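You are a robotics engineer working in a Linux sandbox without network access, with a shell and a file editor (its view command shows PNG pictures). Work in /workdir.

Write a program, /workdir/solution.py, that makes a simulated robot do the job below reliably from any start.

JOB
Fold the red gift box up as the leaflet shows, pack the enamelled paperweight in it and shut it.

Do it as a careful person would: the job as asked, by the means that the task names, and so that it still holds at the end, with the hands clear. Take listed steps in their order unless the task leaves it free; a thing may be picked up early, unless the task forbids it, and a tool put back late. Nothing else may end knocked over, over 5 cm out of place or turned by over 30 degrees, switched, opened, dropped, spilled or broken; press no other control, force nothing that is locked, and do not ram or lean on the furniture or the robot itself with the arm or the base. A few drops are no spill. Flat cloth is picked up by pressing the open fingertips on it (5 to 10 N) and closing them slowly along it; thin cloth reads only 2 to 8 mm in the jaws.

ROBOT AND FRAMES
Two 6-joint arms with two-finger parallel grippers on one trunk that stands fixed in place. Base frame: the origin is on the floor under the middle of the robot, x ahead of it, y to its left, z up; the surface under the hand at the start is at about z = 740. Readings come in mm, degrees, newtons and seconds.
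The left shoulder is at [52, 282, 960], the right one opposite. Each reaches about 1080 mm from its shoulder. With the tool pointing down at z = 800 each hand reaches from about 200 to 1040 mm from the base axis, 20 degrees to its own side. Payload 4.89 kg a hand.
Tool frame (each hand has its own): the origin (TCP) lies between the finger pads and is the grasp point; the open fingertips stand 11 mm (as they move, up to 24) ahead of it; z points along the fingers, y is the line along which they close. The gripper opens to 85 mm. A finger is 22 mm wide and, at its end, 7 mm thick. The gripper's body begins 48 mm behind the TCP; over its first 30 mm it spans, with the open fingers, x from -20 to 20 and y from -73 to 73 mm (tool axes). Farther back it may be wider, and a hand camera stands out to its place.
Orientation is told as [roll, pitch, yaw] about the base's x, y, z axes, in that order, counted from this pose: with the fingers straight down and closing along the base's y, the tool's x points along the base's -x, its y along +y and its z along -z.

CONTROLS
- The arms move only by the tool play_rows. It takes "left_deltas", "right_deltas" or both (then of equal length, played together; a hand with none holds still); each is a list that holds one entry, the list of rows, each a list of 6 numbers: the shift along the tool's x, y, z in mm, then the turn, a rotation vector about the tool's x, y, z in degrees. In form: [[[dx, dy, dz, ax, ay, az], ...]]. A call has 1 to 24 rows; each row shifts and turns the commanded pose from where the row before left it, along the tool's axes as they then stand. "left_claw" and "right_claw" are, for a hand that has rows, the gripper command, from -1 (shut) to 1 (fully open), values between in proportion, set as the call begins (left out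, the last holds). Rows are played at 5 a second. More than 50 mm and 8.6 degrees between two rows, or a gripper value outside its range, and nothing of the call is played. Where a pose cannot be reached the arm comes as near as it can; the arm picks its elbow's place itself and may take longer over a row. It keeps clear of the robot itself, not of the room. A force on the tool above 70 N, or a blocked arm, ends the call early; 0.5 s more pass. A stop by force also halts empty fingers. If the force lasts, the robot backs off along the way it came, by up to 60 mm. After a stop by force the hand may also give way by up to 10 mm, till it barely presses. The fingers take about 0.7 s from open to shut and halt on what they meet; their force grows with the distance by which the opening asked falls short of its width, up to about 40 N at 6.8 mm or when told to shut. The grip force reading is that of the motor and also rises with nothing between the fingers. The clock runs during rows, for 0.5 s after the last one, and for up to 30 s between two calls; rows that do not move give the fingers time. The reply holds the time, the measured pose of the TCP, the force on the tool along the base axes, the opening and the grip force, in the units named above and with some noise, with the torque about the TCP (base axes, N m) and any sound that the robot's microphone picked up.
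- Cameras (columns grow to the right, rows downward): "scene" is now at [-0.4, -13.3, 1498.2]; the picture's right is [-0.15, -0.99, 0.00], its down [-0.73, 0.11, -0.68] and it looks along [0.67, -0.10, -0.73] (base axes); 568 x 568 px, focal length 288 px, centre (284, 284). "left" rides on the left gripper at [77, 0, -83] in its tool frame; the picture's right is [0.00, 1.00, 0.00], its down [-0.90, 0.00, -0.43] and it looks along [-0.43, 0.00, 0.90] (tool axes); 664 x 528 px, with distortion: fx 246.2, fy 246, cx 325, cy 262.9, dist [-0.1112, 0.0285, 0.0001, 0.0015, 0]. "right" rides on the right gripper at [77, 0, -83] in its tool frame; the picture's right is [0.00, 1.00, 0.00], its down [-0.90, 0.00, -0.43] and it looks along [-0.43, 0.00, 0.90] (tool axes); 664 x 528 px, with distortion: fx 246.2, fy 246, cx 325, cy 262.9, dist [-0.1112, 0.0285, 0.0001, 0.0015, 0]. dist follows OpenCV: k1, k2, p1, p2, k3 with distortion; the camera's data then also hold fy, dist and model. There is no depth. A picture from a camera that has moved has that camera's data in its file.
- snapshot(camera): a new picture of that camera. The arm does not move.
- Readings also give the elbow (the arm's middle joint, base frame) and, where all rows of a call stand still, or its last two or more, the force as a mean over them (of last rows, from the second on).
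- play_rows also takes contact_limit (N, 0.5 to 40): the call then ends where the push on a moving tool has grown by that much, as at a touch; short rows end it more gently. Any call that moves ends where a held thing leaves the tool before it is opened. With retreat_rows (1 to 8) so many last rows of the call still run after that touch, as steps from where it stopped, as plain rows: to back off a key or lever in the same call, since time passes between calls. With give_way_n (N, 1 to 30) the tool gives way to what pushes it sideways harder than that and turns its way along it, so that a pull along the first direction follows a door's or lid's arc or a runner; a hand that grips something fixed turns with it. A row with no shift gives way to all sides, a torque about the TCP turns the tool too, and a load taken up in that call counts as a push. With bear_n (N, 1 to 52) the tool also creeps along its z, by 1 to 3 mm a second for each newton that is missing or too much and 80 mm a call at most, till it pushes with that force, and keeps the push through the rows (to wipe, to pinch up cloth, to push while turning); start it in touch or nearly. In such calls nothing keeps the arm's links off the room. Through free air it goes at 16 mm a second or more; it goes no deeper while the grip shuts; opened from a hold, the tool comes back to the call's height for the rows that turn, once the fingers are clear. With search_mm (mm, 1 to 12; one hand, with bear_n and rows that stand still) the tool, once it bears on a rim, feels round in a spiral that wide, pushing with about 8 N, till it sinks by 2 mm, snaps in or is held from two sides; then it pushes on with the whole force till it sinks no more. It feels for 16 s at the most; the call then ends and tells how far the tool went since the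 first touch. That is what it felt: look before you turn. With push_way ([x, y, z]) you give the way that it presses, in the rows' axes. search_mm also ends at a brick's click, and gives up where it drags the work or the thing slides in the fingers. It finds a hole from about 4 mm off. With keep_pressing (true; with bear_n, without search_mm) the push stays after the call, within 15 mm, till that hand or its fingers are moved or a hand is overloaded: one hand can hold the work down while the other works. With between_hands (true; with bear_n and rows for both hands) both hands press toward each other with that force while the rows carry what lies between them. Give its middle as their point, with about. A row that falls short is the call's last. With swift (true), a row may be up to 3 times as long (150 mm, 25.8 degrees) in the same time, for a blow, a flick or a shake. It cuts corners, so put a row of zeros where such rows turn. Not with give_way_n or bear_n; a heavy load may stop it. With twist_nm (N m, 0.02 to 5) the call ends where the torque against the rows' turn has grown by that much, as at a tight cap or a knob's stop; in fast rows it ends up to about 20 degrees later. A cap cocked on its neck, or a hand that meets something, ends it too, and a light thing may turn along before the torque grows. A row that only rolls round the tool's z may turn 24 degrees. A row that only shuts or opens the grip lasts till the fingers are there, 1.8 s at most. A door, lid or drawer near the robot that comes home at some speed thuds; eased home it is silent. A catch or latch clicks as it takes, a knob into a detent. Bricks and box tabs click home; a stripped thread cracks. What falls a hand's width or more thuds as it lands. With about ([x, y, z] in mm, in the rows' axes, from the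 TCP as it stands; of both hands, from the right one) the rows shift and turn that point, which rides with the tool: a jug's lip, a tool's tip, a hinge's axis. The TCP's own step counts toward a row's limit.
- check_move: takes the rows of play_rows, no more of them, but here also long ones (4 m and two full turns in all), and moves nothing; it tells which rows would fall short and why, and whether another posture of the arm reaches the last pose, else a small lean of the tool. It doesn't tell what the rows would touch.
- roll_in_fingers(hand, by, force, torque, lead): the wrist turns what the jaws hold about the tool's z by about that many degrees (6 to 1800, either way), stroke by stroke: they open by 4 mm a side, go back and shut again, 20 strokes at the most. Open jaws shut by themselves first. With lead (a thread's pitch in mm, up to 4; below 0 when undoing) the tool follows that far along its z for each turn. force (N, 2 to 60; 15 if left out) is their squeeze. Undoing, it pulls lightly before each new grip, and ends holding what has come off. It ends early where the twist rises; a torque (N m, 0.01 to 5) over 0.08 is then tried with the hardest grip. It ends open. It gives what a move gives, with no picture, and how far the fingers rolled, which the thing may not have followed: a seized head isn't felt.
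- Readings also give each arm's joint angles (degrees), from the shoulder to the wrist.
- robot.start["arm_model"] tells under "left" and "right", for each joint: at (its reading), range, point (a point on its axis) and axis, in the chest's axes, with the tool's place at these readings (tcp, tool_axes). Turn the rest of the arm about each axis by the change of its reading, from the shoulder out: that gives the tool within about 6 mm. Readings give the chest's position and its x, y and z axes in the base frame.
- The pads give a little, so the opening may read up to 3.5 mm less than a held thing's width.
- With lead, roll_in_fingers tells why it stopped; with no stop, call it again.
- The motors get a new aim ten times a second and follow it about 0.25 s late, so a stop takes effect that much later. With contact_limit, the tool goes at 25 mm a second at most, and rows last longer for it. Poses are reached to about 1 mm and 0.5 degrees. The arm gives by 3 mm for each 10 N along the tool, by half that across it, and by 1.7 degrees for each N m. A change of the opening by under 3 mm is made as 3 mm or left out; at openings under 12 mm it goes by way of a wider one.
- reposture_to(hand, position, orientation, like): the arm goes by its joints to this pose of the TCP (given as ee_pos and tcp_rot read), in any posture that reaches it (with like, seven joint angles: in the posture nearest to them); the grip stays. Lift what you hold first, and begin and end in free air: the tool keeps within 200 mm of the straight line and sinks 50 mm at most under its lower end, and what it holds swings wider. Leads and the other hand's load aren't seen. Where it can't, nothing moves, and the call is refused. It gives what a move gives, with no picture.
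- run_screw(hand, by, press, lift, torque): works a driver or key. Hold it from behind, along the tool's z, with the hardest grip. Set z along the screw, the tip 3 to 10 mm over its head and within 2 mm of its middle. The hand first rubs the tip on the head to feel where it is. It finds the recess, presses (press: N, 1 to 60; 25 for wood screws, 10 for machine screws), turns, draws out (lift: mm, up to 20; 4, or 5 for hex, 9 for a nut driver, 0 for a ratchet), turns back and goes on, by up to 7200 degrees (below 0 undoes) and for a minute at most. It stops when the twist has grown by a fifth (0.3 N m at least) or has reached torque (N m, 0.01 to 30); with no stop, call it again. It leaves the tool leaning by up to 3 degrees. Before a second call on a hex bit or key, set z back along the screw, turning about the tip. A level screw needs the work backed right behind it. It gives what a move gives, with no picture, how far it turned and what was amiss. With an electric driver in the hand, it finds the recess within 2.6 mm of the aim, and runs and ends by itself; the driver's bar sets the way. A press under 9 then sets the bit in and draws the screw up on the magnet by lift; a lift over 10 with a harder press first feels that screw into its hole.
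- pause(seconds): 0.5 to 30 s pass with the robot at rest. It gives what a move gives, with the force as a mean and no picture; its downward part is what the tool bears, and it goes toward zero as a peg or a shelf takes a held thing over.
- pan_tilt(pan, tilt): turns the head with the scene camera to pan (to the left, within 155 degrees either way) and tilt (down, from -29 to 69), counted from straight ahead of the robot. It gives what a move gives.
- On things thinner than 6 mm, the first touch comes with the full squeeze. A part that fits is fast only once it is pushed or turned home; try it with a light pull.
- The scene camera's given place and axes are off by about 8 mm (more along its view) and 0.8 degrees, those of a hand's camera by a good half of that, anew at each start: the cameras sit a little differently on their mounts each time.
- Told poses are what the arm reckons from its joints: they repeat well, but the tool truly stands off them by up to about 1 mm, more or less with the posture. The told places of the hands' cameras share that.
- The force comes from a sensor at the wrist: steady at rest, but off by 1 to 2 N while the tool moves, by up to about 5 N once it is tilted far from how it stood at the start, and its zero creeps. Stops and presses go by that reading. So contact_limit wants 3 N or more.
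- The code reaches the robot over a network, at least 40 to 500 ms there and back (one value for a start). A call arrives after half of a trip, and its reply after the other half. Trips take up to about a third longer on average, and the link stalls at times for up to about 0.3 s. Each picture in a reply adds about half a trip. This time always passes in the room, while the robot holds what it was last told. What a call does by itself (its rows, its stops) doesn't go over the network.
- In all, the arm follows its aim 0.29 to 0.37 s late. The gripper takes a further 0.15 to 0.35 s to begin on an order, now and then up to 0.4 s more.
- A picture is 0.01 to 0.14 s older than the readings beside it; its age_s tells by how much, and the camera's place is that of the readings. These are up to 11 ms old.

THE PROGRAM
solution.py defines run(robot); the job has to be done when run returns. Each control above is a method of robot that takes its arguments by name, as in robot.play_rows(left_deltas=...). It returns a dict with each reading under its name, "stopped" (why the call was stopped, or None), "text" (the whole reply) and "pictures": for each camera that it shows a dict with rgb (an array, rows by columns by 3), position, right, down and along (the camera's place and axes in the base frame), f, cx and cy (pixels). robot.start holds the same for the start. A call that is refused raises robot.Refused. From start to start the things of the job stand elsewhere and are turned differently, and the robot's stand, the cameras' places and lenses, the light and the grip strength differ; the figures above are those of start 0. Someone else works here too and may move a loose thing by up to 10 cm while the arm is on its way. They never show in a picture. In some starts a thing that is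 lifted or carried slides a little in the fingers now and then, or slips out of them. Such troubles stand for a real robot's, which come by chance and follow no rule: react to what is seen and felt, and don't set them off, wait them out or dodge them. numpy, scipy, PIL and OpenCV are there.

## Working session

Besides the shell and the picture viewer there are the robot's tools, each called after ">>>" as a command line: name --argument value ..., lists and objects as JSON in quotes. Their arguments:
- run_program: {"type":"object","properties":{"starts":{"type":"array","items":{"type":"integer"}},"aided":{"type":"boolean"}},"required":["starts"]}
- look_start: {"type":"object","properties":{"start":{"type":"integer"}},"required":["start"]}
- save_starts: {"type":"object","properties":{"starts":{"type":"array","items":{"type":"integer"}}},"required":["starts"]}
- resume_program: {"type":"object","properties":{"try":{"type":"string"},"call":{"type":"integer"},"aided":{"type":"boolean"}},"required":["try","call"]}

Start 0 reads:
clock: 0.0
left_ee_pos: [657.2, 251.5, 1056.3]
left_tcp_rot: [-0.1, 0.0, -0.1]
left_force: [0.0, 0.0, 0.0]
left_ft_torque: [0.0, 0.0, 0.0]
left_width: 85.3
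left_gripper_force: 0.1
left_joint angles: [3.3, 16.4, 0.0, 83.8, 100.2, 89.9, 3.2]
left_elbow: [179.0, 405.9, 1367.9]
right_ee_pos: [584.8, -243.7, 1031.9]
right_tcp_rot: [0.0, 0.0, 0.0]
right_force: [0.0, 0.0, 0.0]
right_ft_torque: [0.0, 0.0, 0.0]
right_width: 85.3
right_gripper_force: 0.0
right_joint angles: [4.6, 8.1, 0.0, 97.7, 105.8, 90.0, 4.6]
right_elbow: [118.9, -407.9, 1381.0]
chest position: [0.1, 0.1, 960.0]
chest axes: [[1.0, 0.0, 0.0], [0.0, 1.0, 0.0], [0.0, 0.0, 1.0]]
head pan, tilt: [-8.9, 47.2]
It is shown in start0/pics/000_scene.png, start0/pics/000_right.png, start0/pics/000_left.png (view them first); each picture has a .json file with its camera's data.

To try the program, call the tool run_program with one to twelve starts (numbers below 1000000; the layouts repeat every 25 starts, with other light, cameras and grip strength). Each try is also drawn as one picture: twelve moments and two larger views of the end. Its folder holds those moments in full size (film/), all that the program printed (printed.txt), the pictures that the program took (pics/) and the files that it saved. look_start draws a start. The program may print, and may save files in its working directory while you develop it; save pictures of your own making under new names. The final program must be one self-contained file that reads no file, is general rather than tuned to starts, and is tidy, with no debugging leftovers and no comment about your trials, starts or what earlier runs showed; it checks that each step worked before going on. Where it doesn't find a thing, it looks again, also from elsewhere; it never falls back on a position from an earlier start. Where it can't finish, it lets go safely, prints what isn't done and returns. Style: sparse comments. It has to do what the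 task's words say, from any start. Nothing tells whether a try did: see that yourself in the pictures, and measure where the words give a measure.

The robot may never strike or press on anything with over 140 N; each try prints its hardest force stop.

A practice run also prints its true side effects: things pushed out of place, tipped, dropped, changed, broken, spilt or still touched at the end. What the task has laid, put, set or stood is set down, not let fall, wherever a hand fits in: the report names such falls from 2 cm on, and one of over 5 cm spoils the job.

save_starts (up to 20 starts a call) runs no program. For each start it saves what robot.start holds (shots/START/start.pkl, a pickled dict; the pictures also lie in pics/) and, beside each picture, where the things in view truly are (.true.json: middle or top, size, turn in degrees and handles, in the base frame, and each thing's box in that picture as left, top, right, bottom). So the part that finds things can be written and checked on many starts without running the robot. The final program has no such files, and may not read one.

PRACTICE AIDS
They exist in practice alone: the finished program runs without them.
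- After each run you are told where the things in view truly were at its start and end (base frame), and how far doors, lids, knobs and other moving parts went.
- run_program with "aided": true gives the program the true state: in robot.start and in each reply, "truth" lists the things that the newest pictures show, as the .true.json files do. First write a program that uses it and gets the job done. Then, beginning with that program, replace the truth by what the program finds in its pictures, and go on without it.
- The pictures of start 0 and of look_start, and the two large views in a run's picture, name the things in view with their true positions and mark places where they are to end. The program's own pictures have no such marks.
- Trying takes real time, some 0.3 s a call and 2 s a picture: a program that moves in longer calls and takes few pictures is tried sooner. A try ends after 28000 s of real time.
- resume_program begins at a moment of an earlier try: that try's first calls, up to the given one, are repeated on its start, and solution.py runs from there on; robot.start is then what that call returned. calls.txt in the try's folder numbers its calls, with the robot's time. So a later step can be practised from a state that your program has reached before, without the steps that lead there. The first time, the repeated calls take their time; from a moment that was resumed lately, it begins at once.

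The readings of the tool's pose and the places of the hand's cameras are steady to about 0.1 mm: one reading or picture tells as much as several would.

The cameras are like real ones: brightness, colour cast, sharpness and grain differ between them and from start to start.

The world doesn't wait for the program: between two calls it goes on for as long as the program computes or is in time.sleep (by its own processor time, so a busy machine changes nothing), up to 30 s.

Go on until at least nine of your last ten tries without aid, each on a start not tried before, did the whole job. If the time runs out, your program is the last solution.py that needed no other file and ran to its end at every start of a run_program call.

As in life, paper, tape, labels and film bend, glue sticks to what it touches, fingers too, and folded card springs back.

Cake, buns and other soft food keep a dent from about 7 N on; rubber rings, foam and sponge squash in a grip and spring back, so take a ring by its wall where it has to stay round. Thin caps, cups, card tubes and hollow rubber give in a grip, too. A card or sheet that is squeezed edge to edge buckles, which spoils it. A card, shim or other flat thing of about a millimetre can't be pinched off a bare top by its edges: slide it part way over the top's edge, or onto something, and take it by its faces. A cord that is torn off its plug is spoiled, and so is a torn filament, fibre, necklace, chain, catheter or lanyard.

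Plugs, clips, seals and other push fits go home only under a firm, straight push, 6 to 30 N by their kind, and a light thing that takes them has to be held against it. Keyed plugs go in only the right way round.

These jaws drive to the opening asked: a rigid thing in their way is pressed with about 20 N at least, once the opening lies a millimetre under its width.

```bash
cd /workdir; ls -laR . | head -50; cat start0/pics/*.json; nproc; free -g; python3 -V
```

```text
.:
total 16
drwxr-xr-x  4 agent agent 4096 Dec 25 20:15 .
drwxr-xr-x 22 root  root  4096 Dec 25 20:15 ..
drwxr-xr-x  2 agent agent 4096 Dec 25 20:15 pics
drwxr-xr-x  3 agent agent 4096 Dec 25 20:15 start0

./pics:
total 8
drwxr-xr-x 2 agent agent 4096 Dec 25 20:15 .
drwxr-xr-x 4 agent agent 4096 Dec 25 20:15 ..

./start0:
total 12
drwxr-xr-x 3 agent agent 4096 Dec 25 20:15 .
drwxr-xr-x 4 agent agent 4096 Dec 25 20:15 ..
drwxr-xr-x 2 agent agent 4096 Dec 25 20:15 pics

./start0/pics:
total 1460
drwxr-xr-x 2 agent agent   4096 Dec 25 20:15 .
drwxr-xr-x 3 agent agent   4096 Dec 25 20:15 ..
-rw-r--r-- 1 agent agent    272 Jan  1  1970 000_left.json
-rw-r--r-- 1 agent agent 549004 Jan  1  1970 000_left.png
-rw-r--r-- 1 agent agent    273 Jan  1  1970 000_right.json
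-rw-r--r-- 1 agent agent 453644 Jan  1  1970 000_right.png
-rw-r--r-- 1 agent agent    193 Jan  1  1970 000_scene.json
-rw-r--r-- 1 agent agent 463144 Jan  1  1970 000_scene.png
{"position": [580.6, 251.7, 1138.7], "right": [0.0001, 1.0, -0.0018], "down": [0.9029, 0.0008, 0.4298], "along": [0.4298, -0.0017, -0.9029], "f": 246.2, "cx": 325.0, "cy": 262.9, "fy": 246.0, "dist": [-0.1112, 0.0285, 0.0001, 0.0015, 0], "model": "radial", "age_s": 0.016}{"position": [508.2, -242.8, 1114.6], "right": [-0.0016, 1.0, -0.0004], "down": [0.9031, 0.0017, 0.4296], "along": [0.4296, 0.0004, -0.9031], "f": 246.2, "cx": 325.0, "cy": 262.9, "fy": 246.0, "dist": [-0.1112, 0.0285, 0.0001, 0.0015, 0], "model": "radial", "age_s": 0.037}{"position": [-0.4, -13.3, 1498.2], "right": [-0.154, -0.9881, 0.0], "down": [-0.7252, 0.113, -0.6792], "along": [0.6711, -0.1046, -0.734], "f": 288.0, "cx": 284.0, "cy": 284.0, "age_s": 0.029}2
               total        used        free      shared  buff/cache   available
Mem:               3           0           3           0           0           3
Swap:              0           0           0
Python 3.13.15
```

View /workdir/start0/pics/000_scene.png

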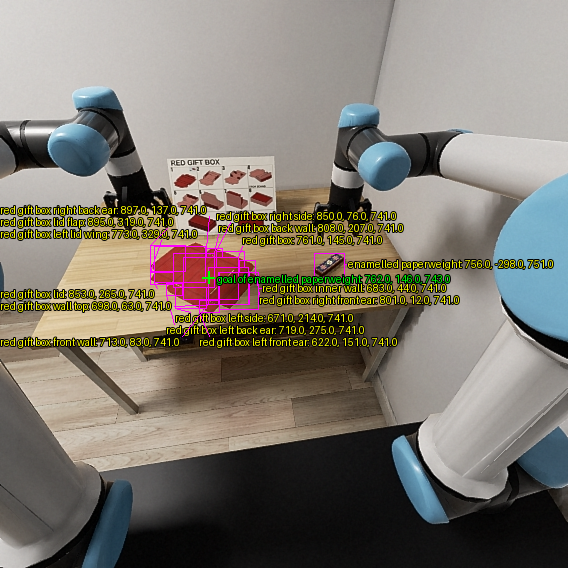

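View /workdir/start0/pics/000_right.png

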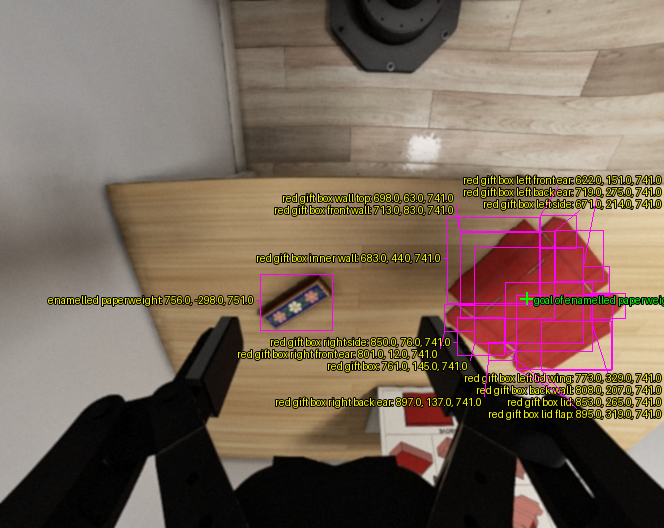

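View /workdir/start0/pics/000_left.png

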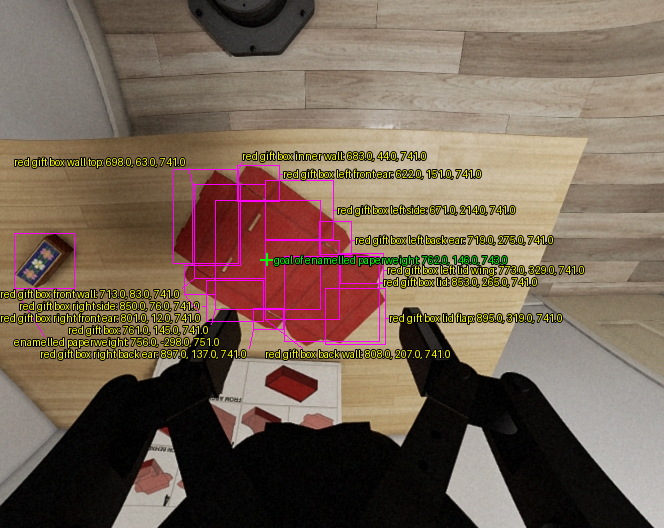

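>>> save_starts --starts '[0,1,2,3,4,5,6,7,8,9,10,11]'

```text
shots/0: start.pkl, pics/000_scene.true.json, pics/000_right.true.json, pics/000_left.true.json
shots/1: start.pkl, pics/000_scene.true.json, pics/000_right.true.json, pics/000_left.true.json
shots/2: start.pkl, pics/000_scene.true.json, pics/000_right.true.json, pics/000_left.true.json
shots/3: start.pkl, pics/000_scene.true.json, pics/000_right.true.json, pics/000_left.true.json
shots/4: start.pkl, pics/000_scene.true.json, pics/000_right.true.json, pics/000_left.true.json
shots/5: start.pkl, pics/000_scene.true.json, pics/000_right.true.json, pics/000_left.true.json
shots/6: start.pkl, pics/000_scene.true.json, pics/000_right.true.json, pics/000_left.true.json
shots/7: start.pkl, pics/000_scene.true.json, pics/000_right.true.json, pics/000_left.true.json
shots/8: start.pkl, pics/000_scene.true.json, pics/000_right.true.json, pics/000_left.true.json
shots/9: start.pkl, pics/000_scene.true.json, pics/000_right.true.json, pics/000_left.true.json
shots/10: start.pkl, pics/000_scene.true.json, pics/000_right.true.json, pics/000_left.true.json
shots/11: start.pkl, pics/000_scene.true.json, pics/000_right.true.json, pics/000_left.true.json
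```

```bash
cd /workdir; ls -R shots/0; cat shots/0/pics/000_left.true.json; echo; python3 -c "
import pickle
d=pickle.load(open('shots/0/start.pkl','rb'))
for k,v in d.items():
    if k=='pictures':
        for c,p in v.items(): print(c,{a:(b if a!='rgb' else b.shape) for a,b in p.items()})
    else: print(k,repr(v))
"
```

```text
shots/0:
pics
start.pkl

shots/0/pics:
000_left.json
000_left.png
000_left.true.json
000_right.json
000_right.png
000_right.true.json
000_scene.json
000_scene.png
000_scene.true.json
{"time_s": 0.0, "things": [{"name": "red gift box", "centre": [761.0, 145.0, 741.0], "size": [183.0, 113.0, 3.0], "yaw": -38.0, "tilt": 0, "foot_top_z": [740.0, 743.0], "box": [215, 200, 320, 309]}, {"name": "enamelled paperweight", "centre": [756.0, -298.0, 751.0], "size": [130.0, 42.0, 22.0], "yaw": 126.0, "tilt": 0, "foot_top_z": [740.0, 762.0], "box": [14, 233, 74, 288]}, {"name": "red gift box inside", "top": [762.0, 146.0, 743.0], "size": [156.0, 76.0], "yaw": -38.0}, {"name": "red gift box left side", "centre": [671.0, 214.0, 741.0], "moves": "turns", "axis": [0.61, 0.79, 0.0], "pivot": [688.0, 201.0, 741.0], "now": 0.0, "shut_open": [90.0, 0.0], "box": [265, 180, 333, 239]}, {"name": "red gift box left back ear", "centre": [719.0, 275.0, 741.0], "handles": [[737.0, 284.0, 741.0]], "moves": "turns", "axis": [0.79, -0.61, 0.0], "pivot": [703.0, 257.0, 741.0], "now": 0.0, "shut_open": [90.0, 0.0], "box": [319, 221, 351, 254]}, {"name": "red gift box left front ear", "centre": [622.0, 151.0, 741.0], "handles": [[616.0, 129.0, 741.0]], "moves": "turns", "axis": [-0.79, 0.61, 0.0], "pivot": [638.0, 172.0, 741.0], "now": -0.0, "shut_open": [90.0, 0.0], "box": [237, 165, 279, 201]}, {"name": "red gift box left lid wing", "centre": [773.0, 329.0, 741.0], "handles":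 [[770.0, 344.0, 741.0]], "moves": "turns", "axis": [0.61, 0.79, 0.0], "pivot": [784.0, 318.0, 741.0], "now": 0.0, "shut_open": [90.0, 0.0], "box": [340, 253, 383, 283]}, {"name": "red gift box back wall", "centre": [808.0, 207.0, 741.0], "moves": "turns", "axis": [0.79, -0.61, 0.0], "pivot": [795.0, 190.0, 741.0], "now": -0.0, "shut_open": [90.0, 0.0], "box": [265, 240, 339, 319]}, {"name": "red gift box front wall", "centre": [713.0, 83.0, 741.0], "moves": "turns", "axis": [-0.79, 0.61, 0.0], "pivot": [726.0, 100.0, 741.0], "now": -0.0, "shut_open": [90.0, 0.0], "box": [194, 184, 265, 278]}, {"name": "red gift box wall top", "centre": [698.0, 63.0, 741.0], "moves": "turns", "axis": [-0.79, 0.61, 0.0], "pivot": [700.0, 66.0, 741.0], "now": -0.0, "shut_open": [90.0, 0.0], "box": [192, 184, 240, 265]}, {"name": "red gift box lid", "centre": [853.0, 265.0, 741.0], "moves": "turns", "axis": [0.79, -0.61, 0.0], "pivot": [821.0, 224.0, 741.0], "now": -0.0, "shut_open": [90.0, 0.0], "box": [284, 256, 379, 341]}, {"name": "red gift box inner wall", "centre": [683.0, 44.0, 741.0], "handles": [[675.0, 34.0, 741.0]], "moves": "turns", "axis": [-0.79, 0.61, 0.0], "pivot": [696.0, 61.0, 741.0], "now": -0.0, "shut_open": [90.0, 0.0], "box": [173, 169, 238, 263]}, {"name": "red gift box lid flap", "centre": [895.0, 319.0, 741.0], "handles": [[901.0, 327.0, 741.0]], "moves": "turns", "axis": [0.79, -0.61, 0.0], "pivot": [884.0, 305.0, 741.0], "now": 0.0, "shut_open": [90.0, 0.0], "box": [325, 288, 385, 344]}, {"name": "red gift box right side", "centre": [850.0, 76.0, 741.0], "moves": "turns", "axis": [-0.61, -0.79, 0.0], "pivot": [833.0, 89.0, 741.0], "now": 0.0, "shut_open": [90.0, 0.0], "box": [206, 280, 263, 321]}, {"name": "red gift box right back ear", "centre": [897.0, 137.0, 741.0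], "handles": [[905.0, 154.0, 741.0]], "moves": "turns", "axis": [0.79, -0.61, 0.0], "pivot": [883.0, 118.0, 741.0], "now": 0.0, "shut_open": [90.0, 0.0], "box": [253, 308, 283, 329]}, {"name": "red gift box right front ear", "centre": [801.0, 12.0, 741.0], "handles": [[785.0, -2.0, 741.0]], "moves": "turns", "axis": [-0.79, 0.61, 0.0], "pivot": [818.0, 33.0, 741.0], "now": -0.0, "shut_open": [90.0, 0.0], "box": [184, 265, 215, 294]}]}
stopped None
text 'clock: 0.0\nleft_ee_pos: [657.2, 251.5, 1056.3]\nleft_tcp_rot: [-0.1, 0.0, -0.1]\nleft_force: [0.0, 0.0, 0.0]\nleft_ft_torque: [0.0, 0.0, 0.0]\nleft_width: 85.3\nleft_gripper_force: 0.1\nleft_joint angles: [3.3, 16.4, 0.0, 83.8, 100.2, 89.9, 3.2]\nleft_elbow: [179.0, 405.9, 1367.9]\nright_ee_pos: [584.8, -243.7, 1031.9]\nright_tcp_rot: [0.0, 0.0, 0.0]\nright_force: [0.0, 0.0, 0.0]\nright_ft_torque: [0.0, 0.0, 0.0]\nright_width: 85.3\nright_gripper_force: 0.0\nright_joint angles: [4.6, 8.1, 0.0, 97.7, 105.8, 90.0, 4.6]\nright_elbow: [118.9, -407.9, 1381.0]\nchest position: [0.1, 0.1, 960.0]\nchest axes: [[1.0, 0.0, 0.0], [0.0, 1.0, 0.0], [0.0, 0.0, 1.0]]\nhead pan, tilt: [-8.9, 47.2]'
clock 0.0
left_ee_pos [657.2, 251.5, 1056.3]
left_tcp_rot [-0.1, 0.0, -0.1]
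left_force [0.0, 0.0, 0.0]
left_ft_torque [0.0, 0.0, 0.0]
left_width 85.3
left_gripper_force 0.1
left_joint angles [3.3, 16.4, 0.0, 83.8, 100.2, 89.9, 3.2]
left_elbow [179.0, 405.9, 1367.9]
right_ee_pos [584.8, -243.7, 1031.9]
right_tcp_rot [0.0, 0.0, 0.0]
right_force [0.0, 0.0, 0.0]
right_ft_torque [0.0, 0.0, 0.0]
right_width 85.3
right_gripper_force 0.0
right_joint angles [4.6, 8.1, 0.0, 97.7, 105.8, 90.0, 4.6]
right_elbow [118.9, -407.9, 1381.0]
chest position [0.1, 0.1, 960.0]
chest axes [[1.0, 0.0, 0.0], [0.0, 1.0, 0.0], [0.0, 0.0, 1.0]]
head pan, tilt [-8.9, 47.2]
scene {'position': array([-4.0000e-01, -1.3300e+01,  1.4982e+03]), 'right': array([-0.154 , -0.9881,  0.    ]), 'down': array([-0.7252,  0.113 , -0.6792]), 'along': array([ 0.6711, -0.1046, -0.734 ]), 'f': 288.0, 'cx': 284.0, 'cy': 284.0, 'age_s': 0.029, 'rgb': (568, 568, 3)}
right {'position': array([ 508.2, -242.8, 1114.6]), 'right': array([-1.6e-03,  1.0e+00, -4.0e-04]), 'down': array([0.9031, 0.0017, 0.4296]), 'along': array([ 4.296e-01,  4.000e-04, -9.031e-01]), 'f': 246.2, 'cx': 325.0, 'cy': 262.9, 'fy': 246.0, 'dist': array([-1.112e-01,  2.850e-02,  1.000e-04,  1.500e-03,  0.000e+00]), 'model': 'radial', 'age_s': 0.037, 'rgb': (528, 664, 3)}
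left {'position': array([ 580.6,  251.7, 1138.7]), 'right': array([ 1.0e-04,  1.0e+00, -1.8e-03]), 'down': array([9.029e-01, 8.000e-04, 4.298e-01]), 'along': array([ 0.4298, -0.0017, -0.9029]), 'f': 246.2, 'cx': 325.0, 'cy': 262.9, 'fy': 246.0, 'dist': array([-1.112e-01,  2.850e-02,  1.000e-04,  1.500e-03,  0.000e+00]), 'model': 'radial', 'age_s': 0.016, 'rgb': (528, 664, 3)}
arm_model {'left': {'at': [3.28, 16.41, 0.0, 83.8, 100.22, 89.93, 3.17], 'range': [[-170.0, 170.0], [-95.0, 112.0], [0.0, 0.0], [2.0, 164.0], [-66.0, 273.0], [-170.0, 170.0], [-175.0, 175.0]], 'point': [[60.0, 420.0, 0.0], [52.1, 282.2, 0.0], [52.1, 282.2, 0.0], [179.5, 406.1, 407.7], [564.6, 384.0, 338.2], [557.4, 257.2, 338.2], [657.2, 251.4, 238.2]], 'axis': [[0.0, 0.0, -1.0], [0.0573, 0.9984, 0.0], [0.0, 0.0, 0.0], [0.0573, 0.9984, 0.0], [-0.0573, -0.9984, 0.0], [0.9984, -0.0573, 0.0001], [0.0, 0.0011, 1.0]], 'slides': [False, False, False, False, False, False, False], 'tcp': [657.2, 251.2, 96.2], 'tool_axes': [[-1.0, 0.0019, 0.0], [0.0019, 1.0, -0.0011], [0.0, -0.0011, -1.0]]}, 'right': {'at': [4.56, 8.12, 0.0, 97.67, 105.78, 89.99, 4.57], 'range': [[-170.0, 170.0], [-95.0, 112.0], [0.0, 0.0], [2.0, 164.0], [-66.0, 273.0], [-170.0, 170.0], [-175.0, 175.0]], 'point': [[60.0, -420.0, 0.0], [49.0, -282.4, 0.0], [49.0, -282.4, 0.0], [119.3, -408.3, 420.7], [495.3, -378.3, 314.1], [485.2, -251.7, 314.1], [584.9, -243.7, 214.1]], 'axis': [[0.0, 0.0, 1.0], [-0.0794, 0.9968, 0.0], [0.0, 0.0, 0.0], [-0.0794, 0.9968, 0.0], [0.0794, -0.9968, 0.0], [-0.9968, -0.0794, 0.0002], [-0.0002, 0.0002, -1.0]], 'slides': [False, False, False, False, False, False, False], 'tcp': [584.8, -243.7, 72.0], 'tool_axes': [[-1.0, 0.0003, 0.0002], [0.0003, 1.0, 0.0002], [-0.0002, 0.0002, -1.0]]}}
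```

>>> save_starts --starts '[12,13,14,15,16,17,18,19,20,21,22,23,24]'

```text
shots/12: start.pkl, pics/000_scene.true.json, pics/000_right.true.json, pics/000_left.true.json
shots/13: start.pkl, pics/000_scene.true.json, pics/000_right.true.json, pics/000_left.true.json
shots/14: start.pkl, pics/000_scene.true.json, pics/000_right.true.json, pics/000_left.true.json
shots/15: start.pkl, pics/000_scene.true.json, pics/000_right.true.json, pics/000_left.true.json
shots/16: start.pkl, pics/000_scene.true.json, pics/000_right.true.json, pics/000_left.true.json
shots/17: start.pkl, pics/000_scene.true.json, pics/000_right.true.json, pics/000_left.true.json
shots/18: start.pkl, pics/000_scene.true.json, pics/000_right.true.json, pics/000_left.true.json
shots/19: start.pkl, pics/000_scene.true.json, pics/000_right.true.json, pics/000_left.true.json
shots/20: start.pkl, pics/000_scene.true.json, pics/000_right.true.json, pics/000_left.true.json
shots/21: start.pkl, pics/000_scene.true.json, pics/000_right.true.json, pics/000_left.true.json
shots/22: start.pkl, pics/000_scene.true.json, pics/000_right.true.json, pics/000_left.true.json
shots/23: start.pkl, pics/000_scene.true.json, pics/000_right.true.json, pics/000_left.true.json
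shots/24: start.pkl, pics/000_scene.true.json, pics/000_right.true.json, pics/000_left.true.json
```

```bash
cd /workdir; cat > mont.py <<'E'
import sys,cv2,numpy as np
def mont(files,out,cols,scale=1.0,labels=None):
    ims=[cv2.imread(f) if isinstance(f,str) else f for f in files]
    ims=[cv2.resize(i,None,fx=scale,fy=scale,interpolation=cv2.INTER_AREA if scale<1 else cv2.INTER_CUBIC) for i in ims]
    h=max(i.shape[0] for i in ims);w=max(i.shape[1] for i in ims)
    rows=(len(ims)+cols-1)//cols
    M=np.zeros((rows*h,cols*w,3),np.uint8)
    for k,i in enumerate(ims):
        r,c=divmod(k,cols);M[r*h:r*h+i.shape[0],c*w:c*w+i.shape[1]]=i
        if labels: cv2.putText(M,str(labels[k]),(c*w+4,r*h+16),0,0.55,(0,255,255),2)
    cv2.imwrite(out,M)
E
mkdir -p tmp; python3 -c "
from mont import *
ims=[cv2.imread(f'shots/{i}/pics/000_scene.png')[100:400,84:484] for i in range(25)]
mont(ims,'tmp/m.png',5,0.9,list(range(25)))
"
python3 - <<'E'
import json,numpy as np
for s in range(25):
    T={}
    for c in ['scene','left','right']:
        for t in json.load(open(f'shots/{s}/pics/000_{c}.true.json'))['things']: T[t['name']]=t
    b=T['red gift box'];o=[(n,t['centre'],t['size'],t['yaw']) for n,t in T.items() if 'gift box' not in n]
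    ax=T['red gift box back wall']['axis']
    print(s,b['centre'],b['size'],b['yaw'],round(np.degrees(np.arctan2(ax[1],ax[0]))),len(T),o)
E
```

```text
0 [761.0, 145.0, 741.0] [183.0, 113.0, 3.0] -38.0 -38 16 [('enamelled paperweight', [756.0, -298.0, 751.0], [130.0, 42.0, 22.0], 126.0)]
1 [696.0, 65.0, 741.0] [183.0, 113.0, 3.0] 149.0 149 16 [('enamelled paperweight', [751.0, -250.0, 751.0], [130.0, 42.0, 22.0], -161.0)]
2 [793.0, 82.0, 741.0] [183.0, 113.0, 3.0] -27.0 -27 13 [('enamelled paperweight', [833.0, -206.0, 751.0], [130.0, 42.0, 22.0], 18.0)]
3 [755.0, -94.0, 741.0] [183.0, 113.0, 3.0] 10.0 10 15 [('enamelled paperweight', [799.0, -370.0, 751.0], [130.0, 42.0, 22.0], -147.0)]
4 [720.0, 64.0, 741.0] [183.0, 113.0, 3.0] -113.0 -113 16 [('enamelled paperweight', [793.0, -244.0, 751.0], [130.0, 42.0, 22.0], -22.0)]
5 [743.0, 23.0, 741.0] [183.0, 113.0, 3.0] -176.0 -176 15 [('enamelled paperweight', [786.0, -325.0, 751.0], [130.0, 42.0, 22.0], 62.0)]
6 [777.0, 45.0, 741.0] [183.0, 113.0, 3.0] 8.0 8 13 [('enamelled paperweight', [778.0, -185.0, 751.0], [130.0, 42.0, 22.0], 49.0)]Traceback (most recent call last):
  File "<stdin>", line 7, in <module>
KeyError: 'red gift box back wall'
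```

View /workdir/tmp/m.png

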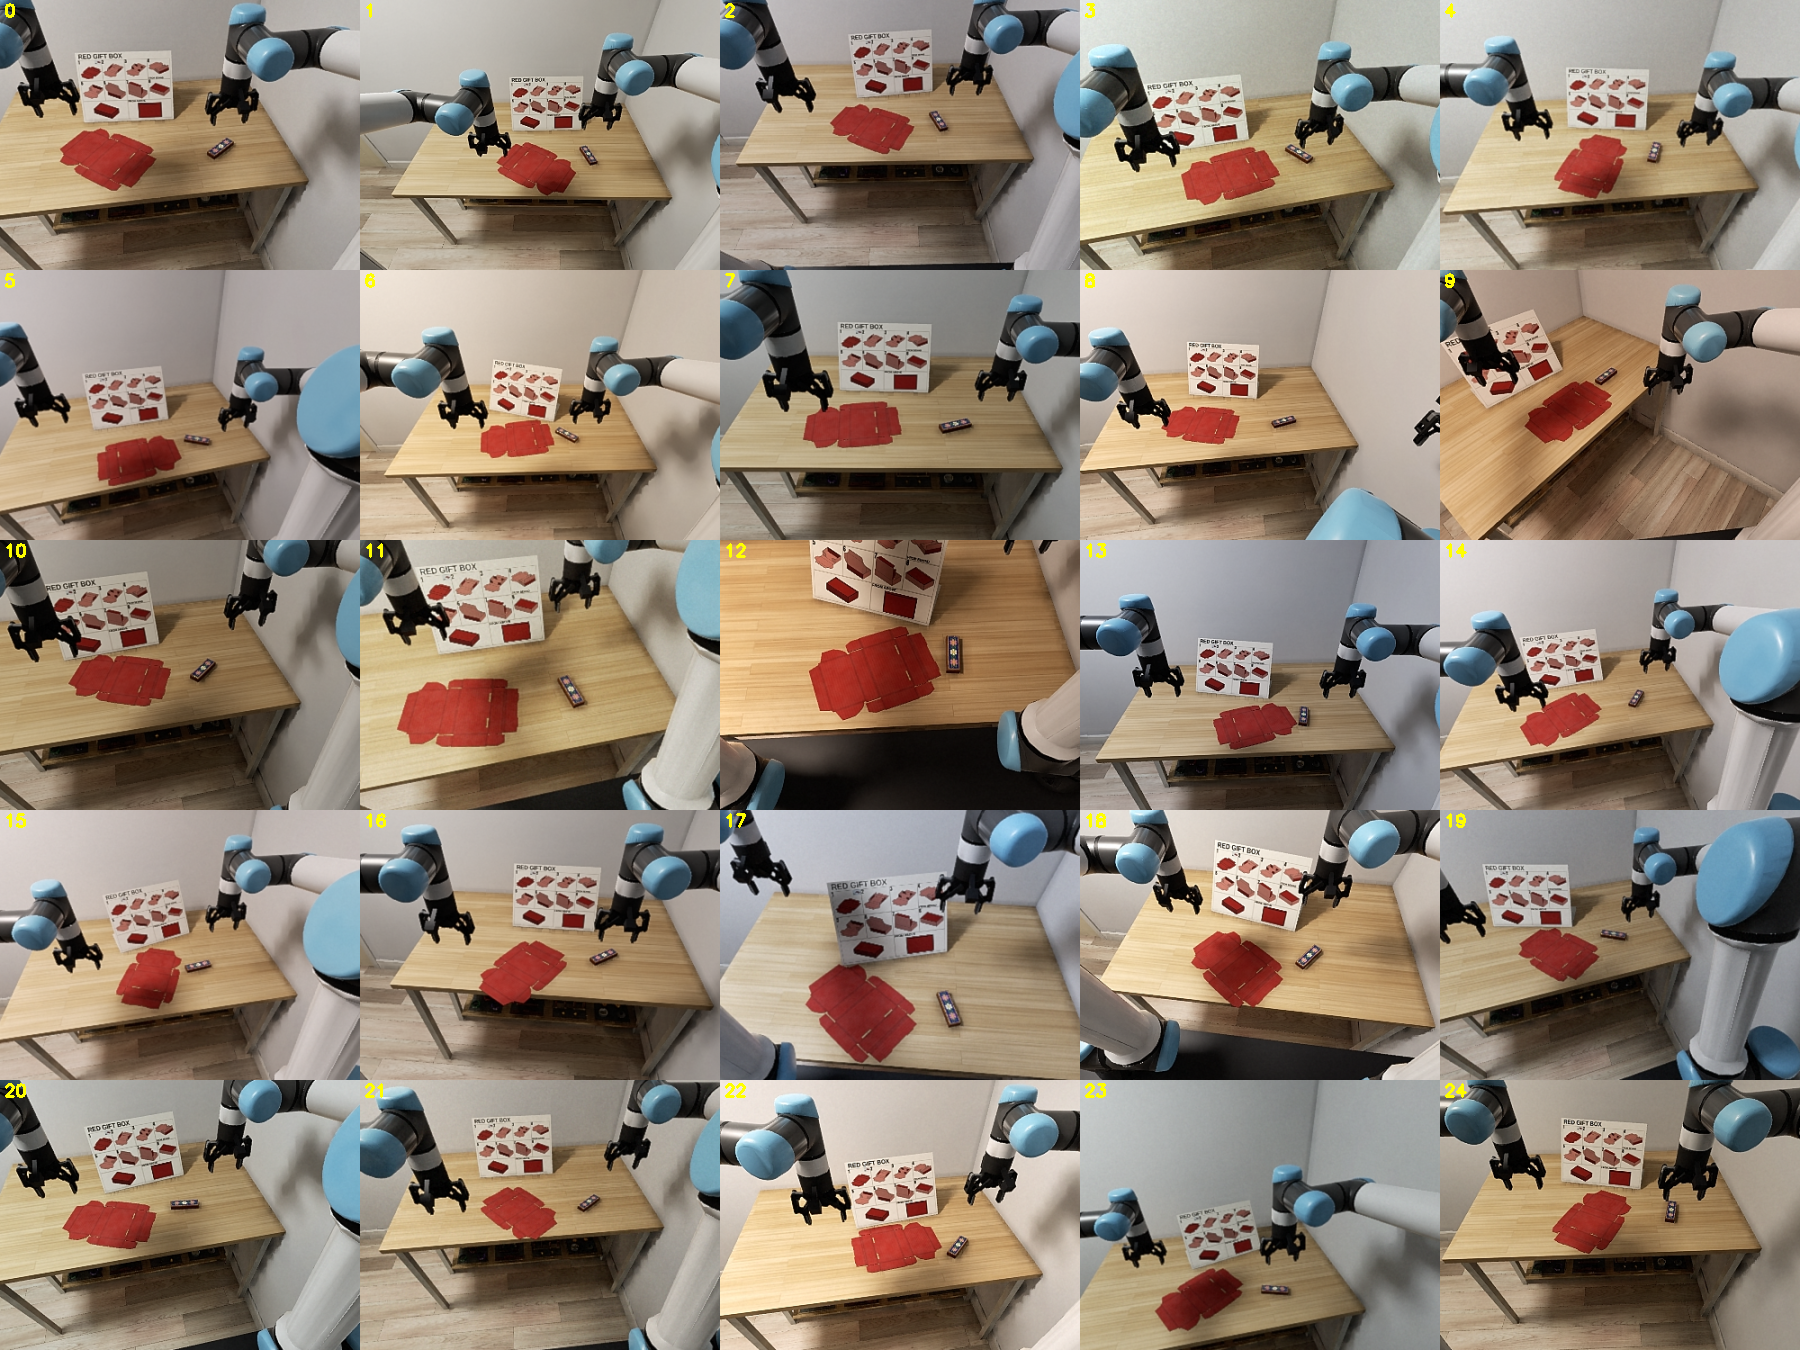

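```bash
cd /workdir; python3 - <<'E'
import json,numpy as np,pickle
acc={}
for s in range(25):
    T={}
    for c in ['scene','left','right']:
        for t in json.load(open(f'shots/{s}/pics/000_{c}.true.json'))['things']: T[t['name']]=t
    b=T['red gift box'];o=[(t['centre'],t['size'],t['yaw']) for n,t in T.items() if 'gift box' not in n]
    d=pickle.load(open(f'shots/{s}/start.pkl','rb'))
    print(s,b['centre'],b['size'],b['yaw'],len(T),o,d['left_ee_pos'],d['right_ee_pos'],d['chest position'],d['chest axes'][0],d['head pan, tilt'])
    a=np.radians(b['yaw']);R=np.array([[np.cos(a),-np.sin(a),0],[np.sin(a),np.cos(a),0],[0,0,1]])
    for n,t in T.items():
        if 'gift box ' in n:
            for k in ['centre','pivot','handles','top']:
                if k in t:
                    p=np.array(t[k]).reshape(-1,3)[0]
                    acc.setdefault((n,k),[]).append(R.T@(p-np.array(b['centre'])))
            if 'axis' in t: acc.setdefault((n,'axis'),[]).append(R.T@np.array(t['axis']))
for k,v in sorted(acc.items()): print(k,np.round(np.mean(v,0),1),np.round(np.std(v,0),1),len(v))
E
python3 -c "
import cv2
i=cv2.imread('shots/11/pics/000_scene.png');cv2.imwrite('tmp/a.png',cv2.resize(i[100:360,90:350],None,fx=4,fy=4,interpolation=cv2.INTER_CUBIC))"
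```

```text
0 [761.0, 145.0, 741.0] [183.0, 113.0, 3.0] -38.0 16 [([756.0, -298.0, 751.0], [130.0, 42.0, 22.0], 126.0)] [657.2, 251.5, 1056.3] [584.8, -243.7, 1031.9] [0.1, 0.1, 960.0] [1.0, 0.0, 0.0] [-8.9, 47.2]
1 [696.0, 65.0, 741.0] [183.0, 113.0, 3.0] 149.0 16 [([751.0, -250.0, 751.0], [130.0, 42.0, 22.0], -161.0)] [529.7, 183.8, 975.4] [614.5, -208.7, 1040.0] [-0.2, -0.1, 960.0] [1.0, 0.0, 0.0] [-0.1, 47.8]
2 [793.0, 82.0, 741.0] [183.0, 113.0, 3.0] -27.0 13 [([833.0, -206.0, 751.0], [130.0, 42.0, 22.0], 18.0)] [547.2, 303.0, 1059.6] [685.3, -248.3, 1016.3] [0.2, 0.0, 960.1] [1.0, 0.0, 0.0] [-1.4, 52.0]
3 [755.0, -94.0, 741.0] [183.0, 113.0, 3.0] 10.0 15 [([799.0, -370.0, 751.0], [130.0, 42.0, 22.0], -147.0)] [538.8, 155.4, 1029.8] [579.7, -327.9, 990.7] [-0.0, 0.1, 960.0] [1.0, 0.0004, 0.0] [-11.8, 44.0]
4 [720.0, 64.0, 741.0] [183.0, 113.0, 3.0] -113.0 16 [([793.0, -244.0, 751.0], [130.0, 42.0, 22.0], -22.0)] [620.9, 228.8, 1020.2] [586.6, -327.1, 976.7] [0.1, 0.1, 959.9] [1.0, 0.0004, 0.0] [-5.4, 46.1]
5 [743.0, 23.0, 741.0] [183.0, 113.0, 3.0] -176.0 15 [([786.0, -325.0, 751.0], [130.0, 42.0, 22.0], 62.0)] [672.4, 244.5, 1061.7] [589.0, -406.0, 977.3] [0.1, -0.1, 959.8] [1.0, 0.0004, 0.0] [-14.0, 40.5]
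6 [777.0, 45.0, 741.0] [183.0, 113.0, 3.0] 8.0 13 [([778.0, -185.0, 751.0], [130.0, 42.0, 22.0], 49.0)] [514.5, 220.8, 1059.7] [580.4, -209.3, 1016.9] [0.0, -0.2, 960.0] [1.0, 0.0, 0.0] [-2.3, 44.6]
7 [831.0, 141.0, 741.0] [183.0, 113.0, 3.0] 7.0 9 [([805.0, -236.0, 751.0], [130.0, 42.0, 22.0], 108.0)] [514.3, 224.1, 1081.4] [698.2, -314.5, 974.0] [0.0, 0.0, 960.0] [1.0, 0.0004, 0.0] [-0.5, 45.4]
8 [830.0, 138.0, 741.0] [183.0, 113.0, 3.0] -15.0 12 [([792.0, -258.0, 751.0], [130.0, 42.0, 22.0], 105.0)] [552.3, 277.4, 1013.2] [297.7, -515.5, 1113.0] [0.1, 0.2, 960.0] [1.0, 0.0, 0.0] [-7.1, 45.9]
9 [791.0, 108.0, 741.0] [183.0, 113.0, 3.0] 44.0 13 [([971.0, -43.0, 751.0], [130.0, 42.0, 22.0], -44.0)] [589.9, 290.7, 1047.0] [555.0, -218.8, 987.9] [0.0, 0.1, 960.1] [1.0, 0.0, 0.0] [-6.2, 51.7]
10 [796.0, 24.0, 741.0] [183.0, 113.0, 3.0] -21.0 12 [([780.0, -273.0, 751.0], [130.0, 42.0, 22.0], 131.0)] [570.3, 184.1, 1071.4] [645.1, -352.7, 1042.1] [0.1, 0.0, 960.0] [1.0, 0.0004, 0.0] [-12.9, 50.3]
11 [495.0, 101.0, 741.0] [183.0, 113.0, 3.0] -11.0 16 [([499.0, -238.0, 751.0], [130.0, 42.0, 22.0], 11.0)] [576.5, 169.7, 998.8] [640.6, -257.6, 989.3] [0.0, 0.1, 960.1] [1.0, 0.0, 0.0] [-11.7, 56.0]
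12 [392.0, 5.0, 741.0] [183.0, 113.0, 3.0] 17.0 14 [([424.0, -205.0, 751.0], [130.0, 42.0, 22.0], -6.0), ([702.0, 27.0, 873.0], [420.0, 193.0, 265.0], -109.0)] [583.2, 157.6, 1073.1] [586.2, -369.2, 987.2] [-0.1, 0.1, 960.1] [1.0, 0.0, 0.0] [-4.5, 68.8]
13 [820.0, 10.0, 741.0] [183.0, 113.0, 3.0] -164.0 14 [([863.0, -276.0, 751.0], [130.0, 42.0, 22.0], -15.0)] [642.6, 279.4, 1059.8] [645.6, -320.6, 1034.8] [-0.1, 0.0, 960.0] [1.0, 0.0004, 0.0] [-3.9, 38.6]
14 [763.0, 113.0, 741.0] [183.0, 113.0, 3.0] 28.0 15 [([794.0, -257.0, 751.0], [130.0, 42.0, 22.0], -36.0)] [524.4, 199.4, 1039.5] [668.8, -297.4, 1022.1] [-0.0, -0.0, 960.2] [1.0, 0.0004, 0.0] [-11.2, 45.1]
15 [694.0, 14.0, 741.0] [183.0, 113.0, 3.0] -112.0 16 [([743.0, -236.0, 751.0], [130.0, 42.0, 22.0], -82.0)] [585.2, 227.0, 975.0] [650.9, -295.9, 1036.5] [-0.0, -0.1, 959.9] [1.0, 0.0004, 0.0] [-9.9, 47.2]
16 [815.0, 126.0, 741.0] [183.0, 113.0, 3.0] 56.0 13 [([882.0, -200.0, 751.0], [130.0, 42.0, 22.0], 125.0)] [577.9, 324.2, 1042.4] [629.9, -165.1, 1043.2] [-0.1, -0.0, 960.0] [1.0, 0.0, 0.0] [5.6, 45.6]
17 [361.0, 124.0, 741.0] [183.0, 113.0, 3.0] -38.0 16 [([399.0, -149.0, 751.0], [130.0, 42.0, 22.0], 18.0), ([703.0, 72.0, 873.0], [420.0, 193.0, 265.0], -75.0)] [578.2, 412.4, 1050.0] [543.9, -135.2, 1054.1] [0.1, 0.1, 960.0] [1.0, 0.0, 0.0] [4.2, 53.5]
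18 [446.0, 128.0, 741.0] [183.0, 113.0, 3.0] -37.0 16 [([544.0, -141.0, 751.0], [130.0, 42.0, 22.0], -38.0)] [522.2, 329.4, 974.3] [547.3, -121.2, 1030.1] [-0.0, 0.1, 960.0] [1.0, 0.0, 0.0] [7.0, 58.4]
19 [794.0, -18.0, 741.0] [183.0, 113.0, 3.0] -52.0 13 [([849.0, -283.0, 751.0], [130.0, 42.0, 22.0], -122.0)] [601.4, 238.8, 1078.1] [660.5, -334.7, 978.5] [0.2, -0.0, 960.1] [1.0, 0.0004, 0.0] [-18.1, 48.7]
20 [745.0, 104.0, 741.0] [183.0, 113.0, 3.0] -21.0 16 [([791.0, -202.0, 751.0], [130.0, 42.0, 22.0], 82.0)] [607.8, 226.3, 1047.7] [621.6, -298.2, 1045.5] [-0.0, -0.1, 960.0] [1.0, 0.0, 0.0] [-11.5, 51.7]
21 [860.0, 49.0, 741.0] [183.0, 113.0, 3.0] 129.0 9 [([837.0, -332.0, 751.0], [130.0, 42.0, 22.0], 128.0)] [515.9, 220.4, 1047.0] [690.4, -373.6, 1038.7] [-0.0, 0.1, 959.9] [1.0, 0.0004, 0.0] [-7.2, 50.8]
22 [743.0, -82.0, 741.0] [183.0, 113.0, 3.0] -174.0 13 [([684.0, -392.0, 751.0], [130.0, 42.0, 22.0], 135.0)] [551.2, 103.9, 1072.7] [572.4, -378.3, 1075.7] [0.1, -0.2, 959.8] [1.0, 0.0004, 0.0] [-9.1, 45.7]
23 [753.0, 86.0, 741.0] [183.0, 113.0, 3.0] 33.0 16 [([682.0, -225.0, 751.0], [130.0, 42.0, 22.0], -107.0)] [720.6, 282.3, 979.5] [523.6, -198.6, 1071.8] [-0.1, -0.2, 960.0] [1.0, 0.0, 0.0] [-11.2, 35.3]
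24 [767.0, 109.0, 741.0] [183.0, 113.0, 3.0] -118.0 12 [([823.0, -263.0, 751.0], [130.0, 42.0, 22.0], 164.0)] [632.5, 272.9, 1044.9] [525.2, -195.1, 1071.5] [-0.0, 0.0, 959.9] [1.0, 0.0, 0.0] [-2.1, 49.9]
('red gift box back wall', 'axis') [1. 0. 0.] [0. 0. 0.] 22
('red gift box back wall', 'centre') [-0.  78.3  0. ] [0.6 0.3 0. ] 22
('red gift box back wall', 'pivot') [ 0.  56.5  0. ] [0.5 0.4 0. ] 22
('red gift box front wall', 'axis') [-1. -0.  0.] [0. 0. 0.] 21
('red gift box front wall', 'centre') [ -0.1 -78.3   0. ] [0.5 0.3 0. ] 21
('red gift box front wall', 'pivot') [ -0.  -56.5   0. ] [0.6 0.4 0. ] 21
('red gift box inner wall', 'axis') [-1. -0.  0.] [0. 0. 0.] 21
('red gift box inner wall', 'centre') [  -0.  -127.6    0. ] [0.8 0.3 0. ] 21
('red gift box inner wall', 'handles') [  -0.  -140.6    0. ] [0.8 0.4 0. ] 21
('red gift box inner wall', 'pivot') [ 1.000e-01 -1.064e+02  0.000e+00] [0.5 0.4 0. ] 21
('red gift box inside', 'top') [0.  1.7 2. ] [0.4 0.5 0. ] 25
('red gift box left back ear', 'axis') [ 1. -0.  0.] [0. 0. 0.] 20
('red gift box left back ear', 'centre') [-113.    77.6    0. ] [0.4 0.7 0. ] 20
('red gift box left back ear', 'handles') [-104.3   95.7    0. ] [0.6 0.5 0. ] 20
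('red gift box left back ear', 'pivot') [-113.7   53.2    0. ] [0.6 0.7 0. ] 20
('red gift box left front ear', 'axis') [-1.  0.  0.] [0. 0. 0.] 17
('red gift box left front ear', 'centre') [-113.1  -80.3    0. ] [0.5 0.6 0. ] 17
('red gift box left front ear', 'handles') [-104.2 -101.2    0. ] [0.6 0.5 0. ] 17
('red gift box left front ear', 'pivot') [-113.8  -53.2    0. ] [0.5 0.7 0. ] 17
('red gift box left lid wing', 'axis') [0. 1. 0.] [0. 0. 0.] 20
('red gift box left lid wing', 'centre') [-102.7  153.7    0. ] [0.9 0.6 0. ] 20
('red gift box left lid wing', 'handles') [-114.1  163.4    0. ] [1.  0.7 0. ] 20
('red gift box left lid wing', 'pivot') [-87.  151.2   0. ] [0.8 0.6 0. ] 20
('red gift box left side', 'axis') [-0.  1.  0.] [0. 0. 0.] 20
('red gift box left side', 'centre') [-113.2    0.     0. ] [0.3 0.6 0. ] 20
('red gift box left side', 'pivot') [-91.6   0.    0. ] [0.3 0.4 0. ] 20
('red gift box lid', 'axis') [1. 0. 0.] [0. 0. 0.] 21
('red gift box lid', 'centre') [-1.000e-01  1.513e+02  0.000e+00] [0.8 0.5 0. ] 21
('red gift box lid', 'pivot') [-0.  99.6  0. ] [0.8 0.4 0. ] 21
('red gift box lid flap', 'axis') [1. 0. 0.] [0. 0. 0.] 18
('red gift box lid flap', 'centre') [-1.000e-01  2.198e+02  0.000e+00] [1.  0.4 0. ] 18
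('red gift box lid flap', 'handles') [-2.000e-01  2.295e+02  0.000e+00] [1.1 0.3 0. ] 18
('red gift box lid flap', 'pivot') [-1.000e-01  2.026e+02  0.000e+00] [1.1 0.4 0. ] 18
('red gift box right back ear', 'axis') [1. 0. 0.] [0. 0. 0.] 18
('red gift box right back ear', 'centre') [112.7  77.6   0. ] [0.5 0.7 0. ] 18
('red gift box right back ear', 'handles') [108.8  95.8   0. ] [0.6 0.7 0. ] 18
('red gift box right back ear', 'pivot') [113.7  53.4   0. ] [0.4 0.8 0. ] 18
('red gift box right front ear', 'axis') [-1. -0.  0.] [0. 0. 0.] 16
('red gift box right front ear', 'centre') [112.9 -80.3   0. ] [0.7 0.5 0. ] 16
('red gift box right front ear', 'handles') [ 108.8 -101.2    0. ] [0.8 0.7 0. ] 16
('red gift box right front ear', 'pivot') [113.8 -53.2   0. ] [0.5 0.5 0. ] 16
('red gift box right lid wing', 'axis') [ 0. -1.  0.] [0. 0. 0.] 17
('red gift box right lid wing', 'centre') [102.4 154.    0. ] [0.7 0.6 0. ] 17
('red gift box right lid wing', 'handles') [113.9 163.7   0. ] [0.8 0.8 0. ] 17
('red gift box right lid wing', 'pivot') [ 86.9 151.4   0. ] [0.7 0.6 0. ] 17
('red gift box right side', 'axis') [ 0. -1.  0.] [0. 0. 0.] 19
('red gift box right side', 'centre') [1.132e+02 1.000e-01 0.000e+00] [0.4 0.7 0. ] 19
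('red gift box right side', 'pivot') [91.5  0.1  0. ] [0.3 0.7 0. ] 19
('red gift box wall top', 'axis') [-1. -0.  0.] [0. 0. 0.] 22
('red gift box wall top', 'centre') [   0.  -103.2    0. ] [0.6 0.4 0. ] 22
('red gift box wall top', 'pivot') [ -0.1 -99.6   0. ] [0.6 0.3 0. ] 22
```

View /workdir/tmp/a.png

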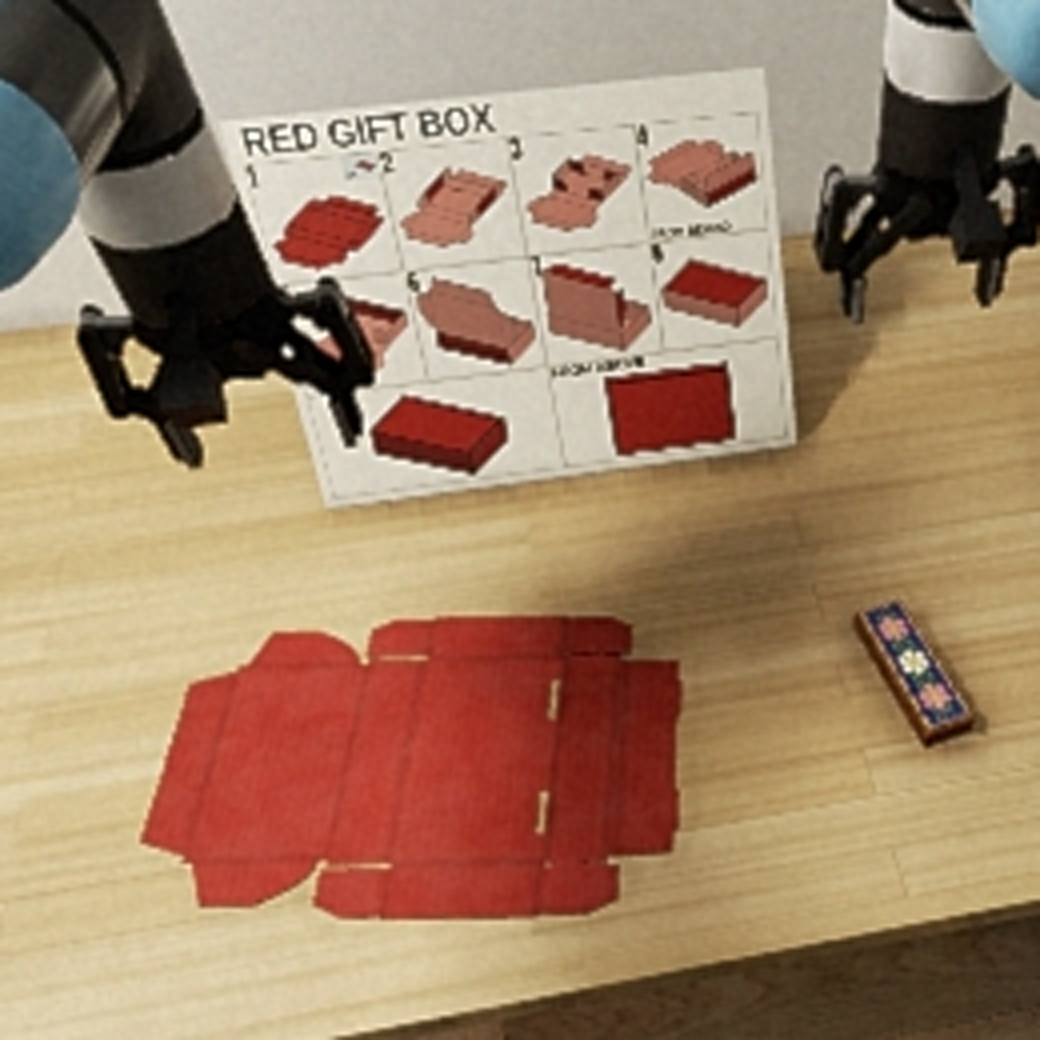

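```bash
cd /workdir; cat > lib0.py <<'E'
import numpy as np, cv2, pickle, os
from scipy.spatial.transform import Rotation as Rot, Slerp
R0=np.diag([-1.,1.,-1.])
def rpy(r): return Rot.from_euler('xyz',r,degrees=True).as_matrix()@R0
def to_rpy(R): return Rot.from_matrix(R@R0).as_euler('xyz',degrees=True)
class B:
    def __init__(s,robot):
        s.r=robot; s.last=robot.start
        s.cmd={h:s.pose(h) for h in('left','right')}
    def pose(s,h): return np.array(s.last[h+'_ee_pos'],float),rpy(s.last[h+'_tcp_rot'])
    def rows(s,h,wps,step=45,ang=8):
        p,R=s.pose(h); out=[]
        for q,Q in wps:
            q=np.array(q,float)
            rv=Rot.from_matrix(R.T@Q).as_rotvec(degrees=True)
            n=max(1,int(np.ceil(max(np.linalg.norm(q-p)/step,np.linalg.norm(rv)/ang))))
            dR=Rot.from_rotvec(rv/n,degrees=True).as_matrix(); d=(q-p)/n
            for i in range(n):
                out.append(list(map(float,np.r_[R.T@d,rv/n]))); R=R@dR
            p=q
        return out
    def move(s,h,wps,step=45,ang=8,claw=None,**kw):
        rows=s.rows(h,wps,step,ang)
        for i in range(0,len(rows),24):
            a={h+'_deltas':[rows[i:i+24]]}
            if claw is not None: a[h+'_claw']=claw
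            s.last=s.r.play_rows(**a,**kw)
            if s.last['stopped']: print('stopped',s.last['stopped']); break
        return s.last
E
cat > exp.py <<'E'
def run(robot):
    print(os.getcwd(), os.listdir('.'), os.path.exists('/workdir/lib0.py'))
    b=B(robot)
    r=b.move('left',[([400,130,1000],rpy([0,0,0]))],claw=-1)
    print(r['text']); print(r.keys(), r['pictures'].keys())
    robot.snapshot(camera='left')
    r=b.move('left',[([400,130,900],rpy([0,20,0]))])
    print(r['text'])
    robot.snapshot(camera='left')
    r=b.move('left',[([380,200,830],rpy([0,25,0]))]); robot.snapshot(camera='left')
    r=b.move('left',[([300,50,830],rpy([0,25,0]))]); robot.snapshot(camera='left')
    r=b.move('left',[([450,130,950],rpy([0,-20,15]))]);robot.snapshot(camera='left')
    for y in (190,90,-10):
        x=650-0.27*(y-72)
        r=b.move('left',[([x,y,925],rpy([0,-20,15]))]);robot.snapshot(camera='left')
        print(r['left_ee_pos'],r['left_force'])
    print(robot.snapshot(camera='scene')['text'])
E
cat lib0.py exp.py > solution.py
```

```text
(no output)
```

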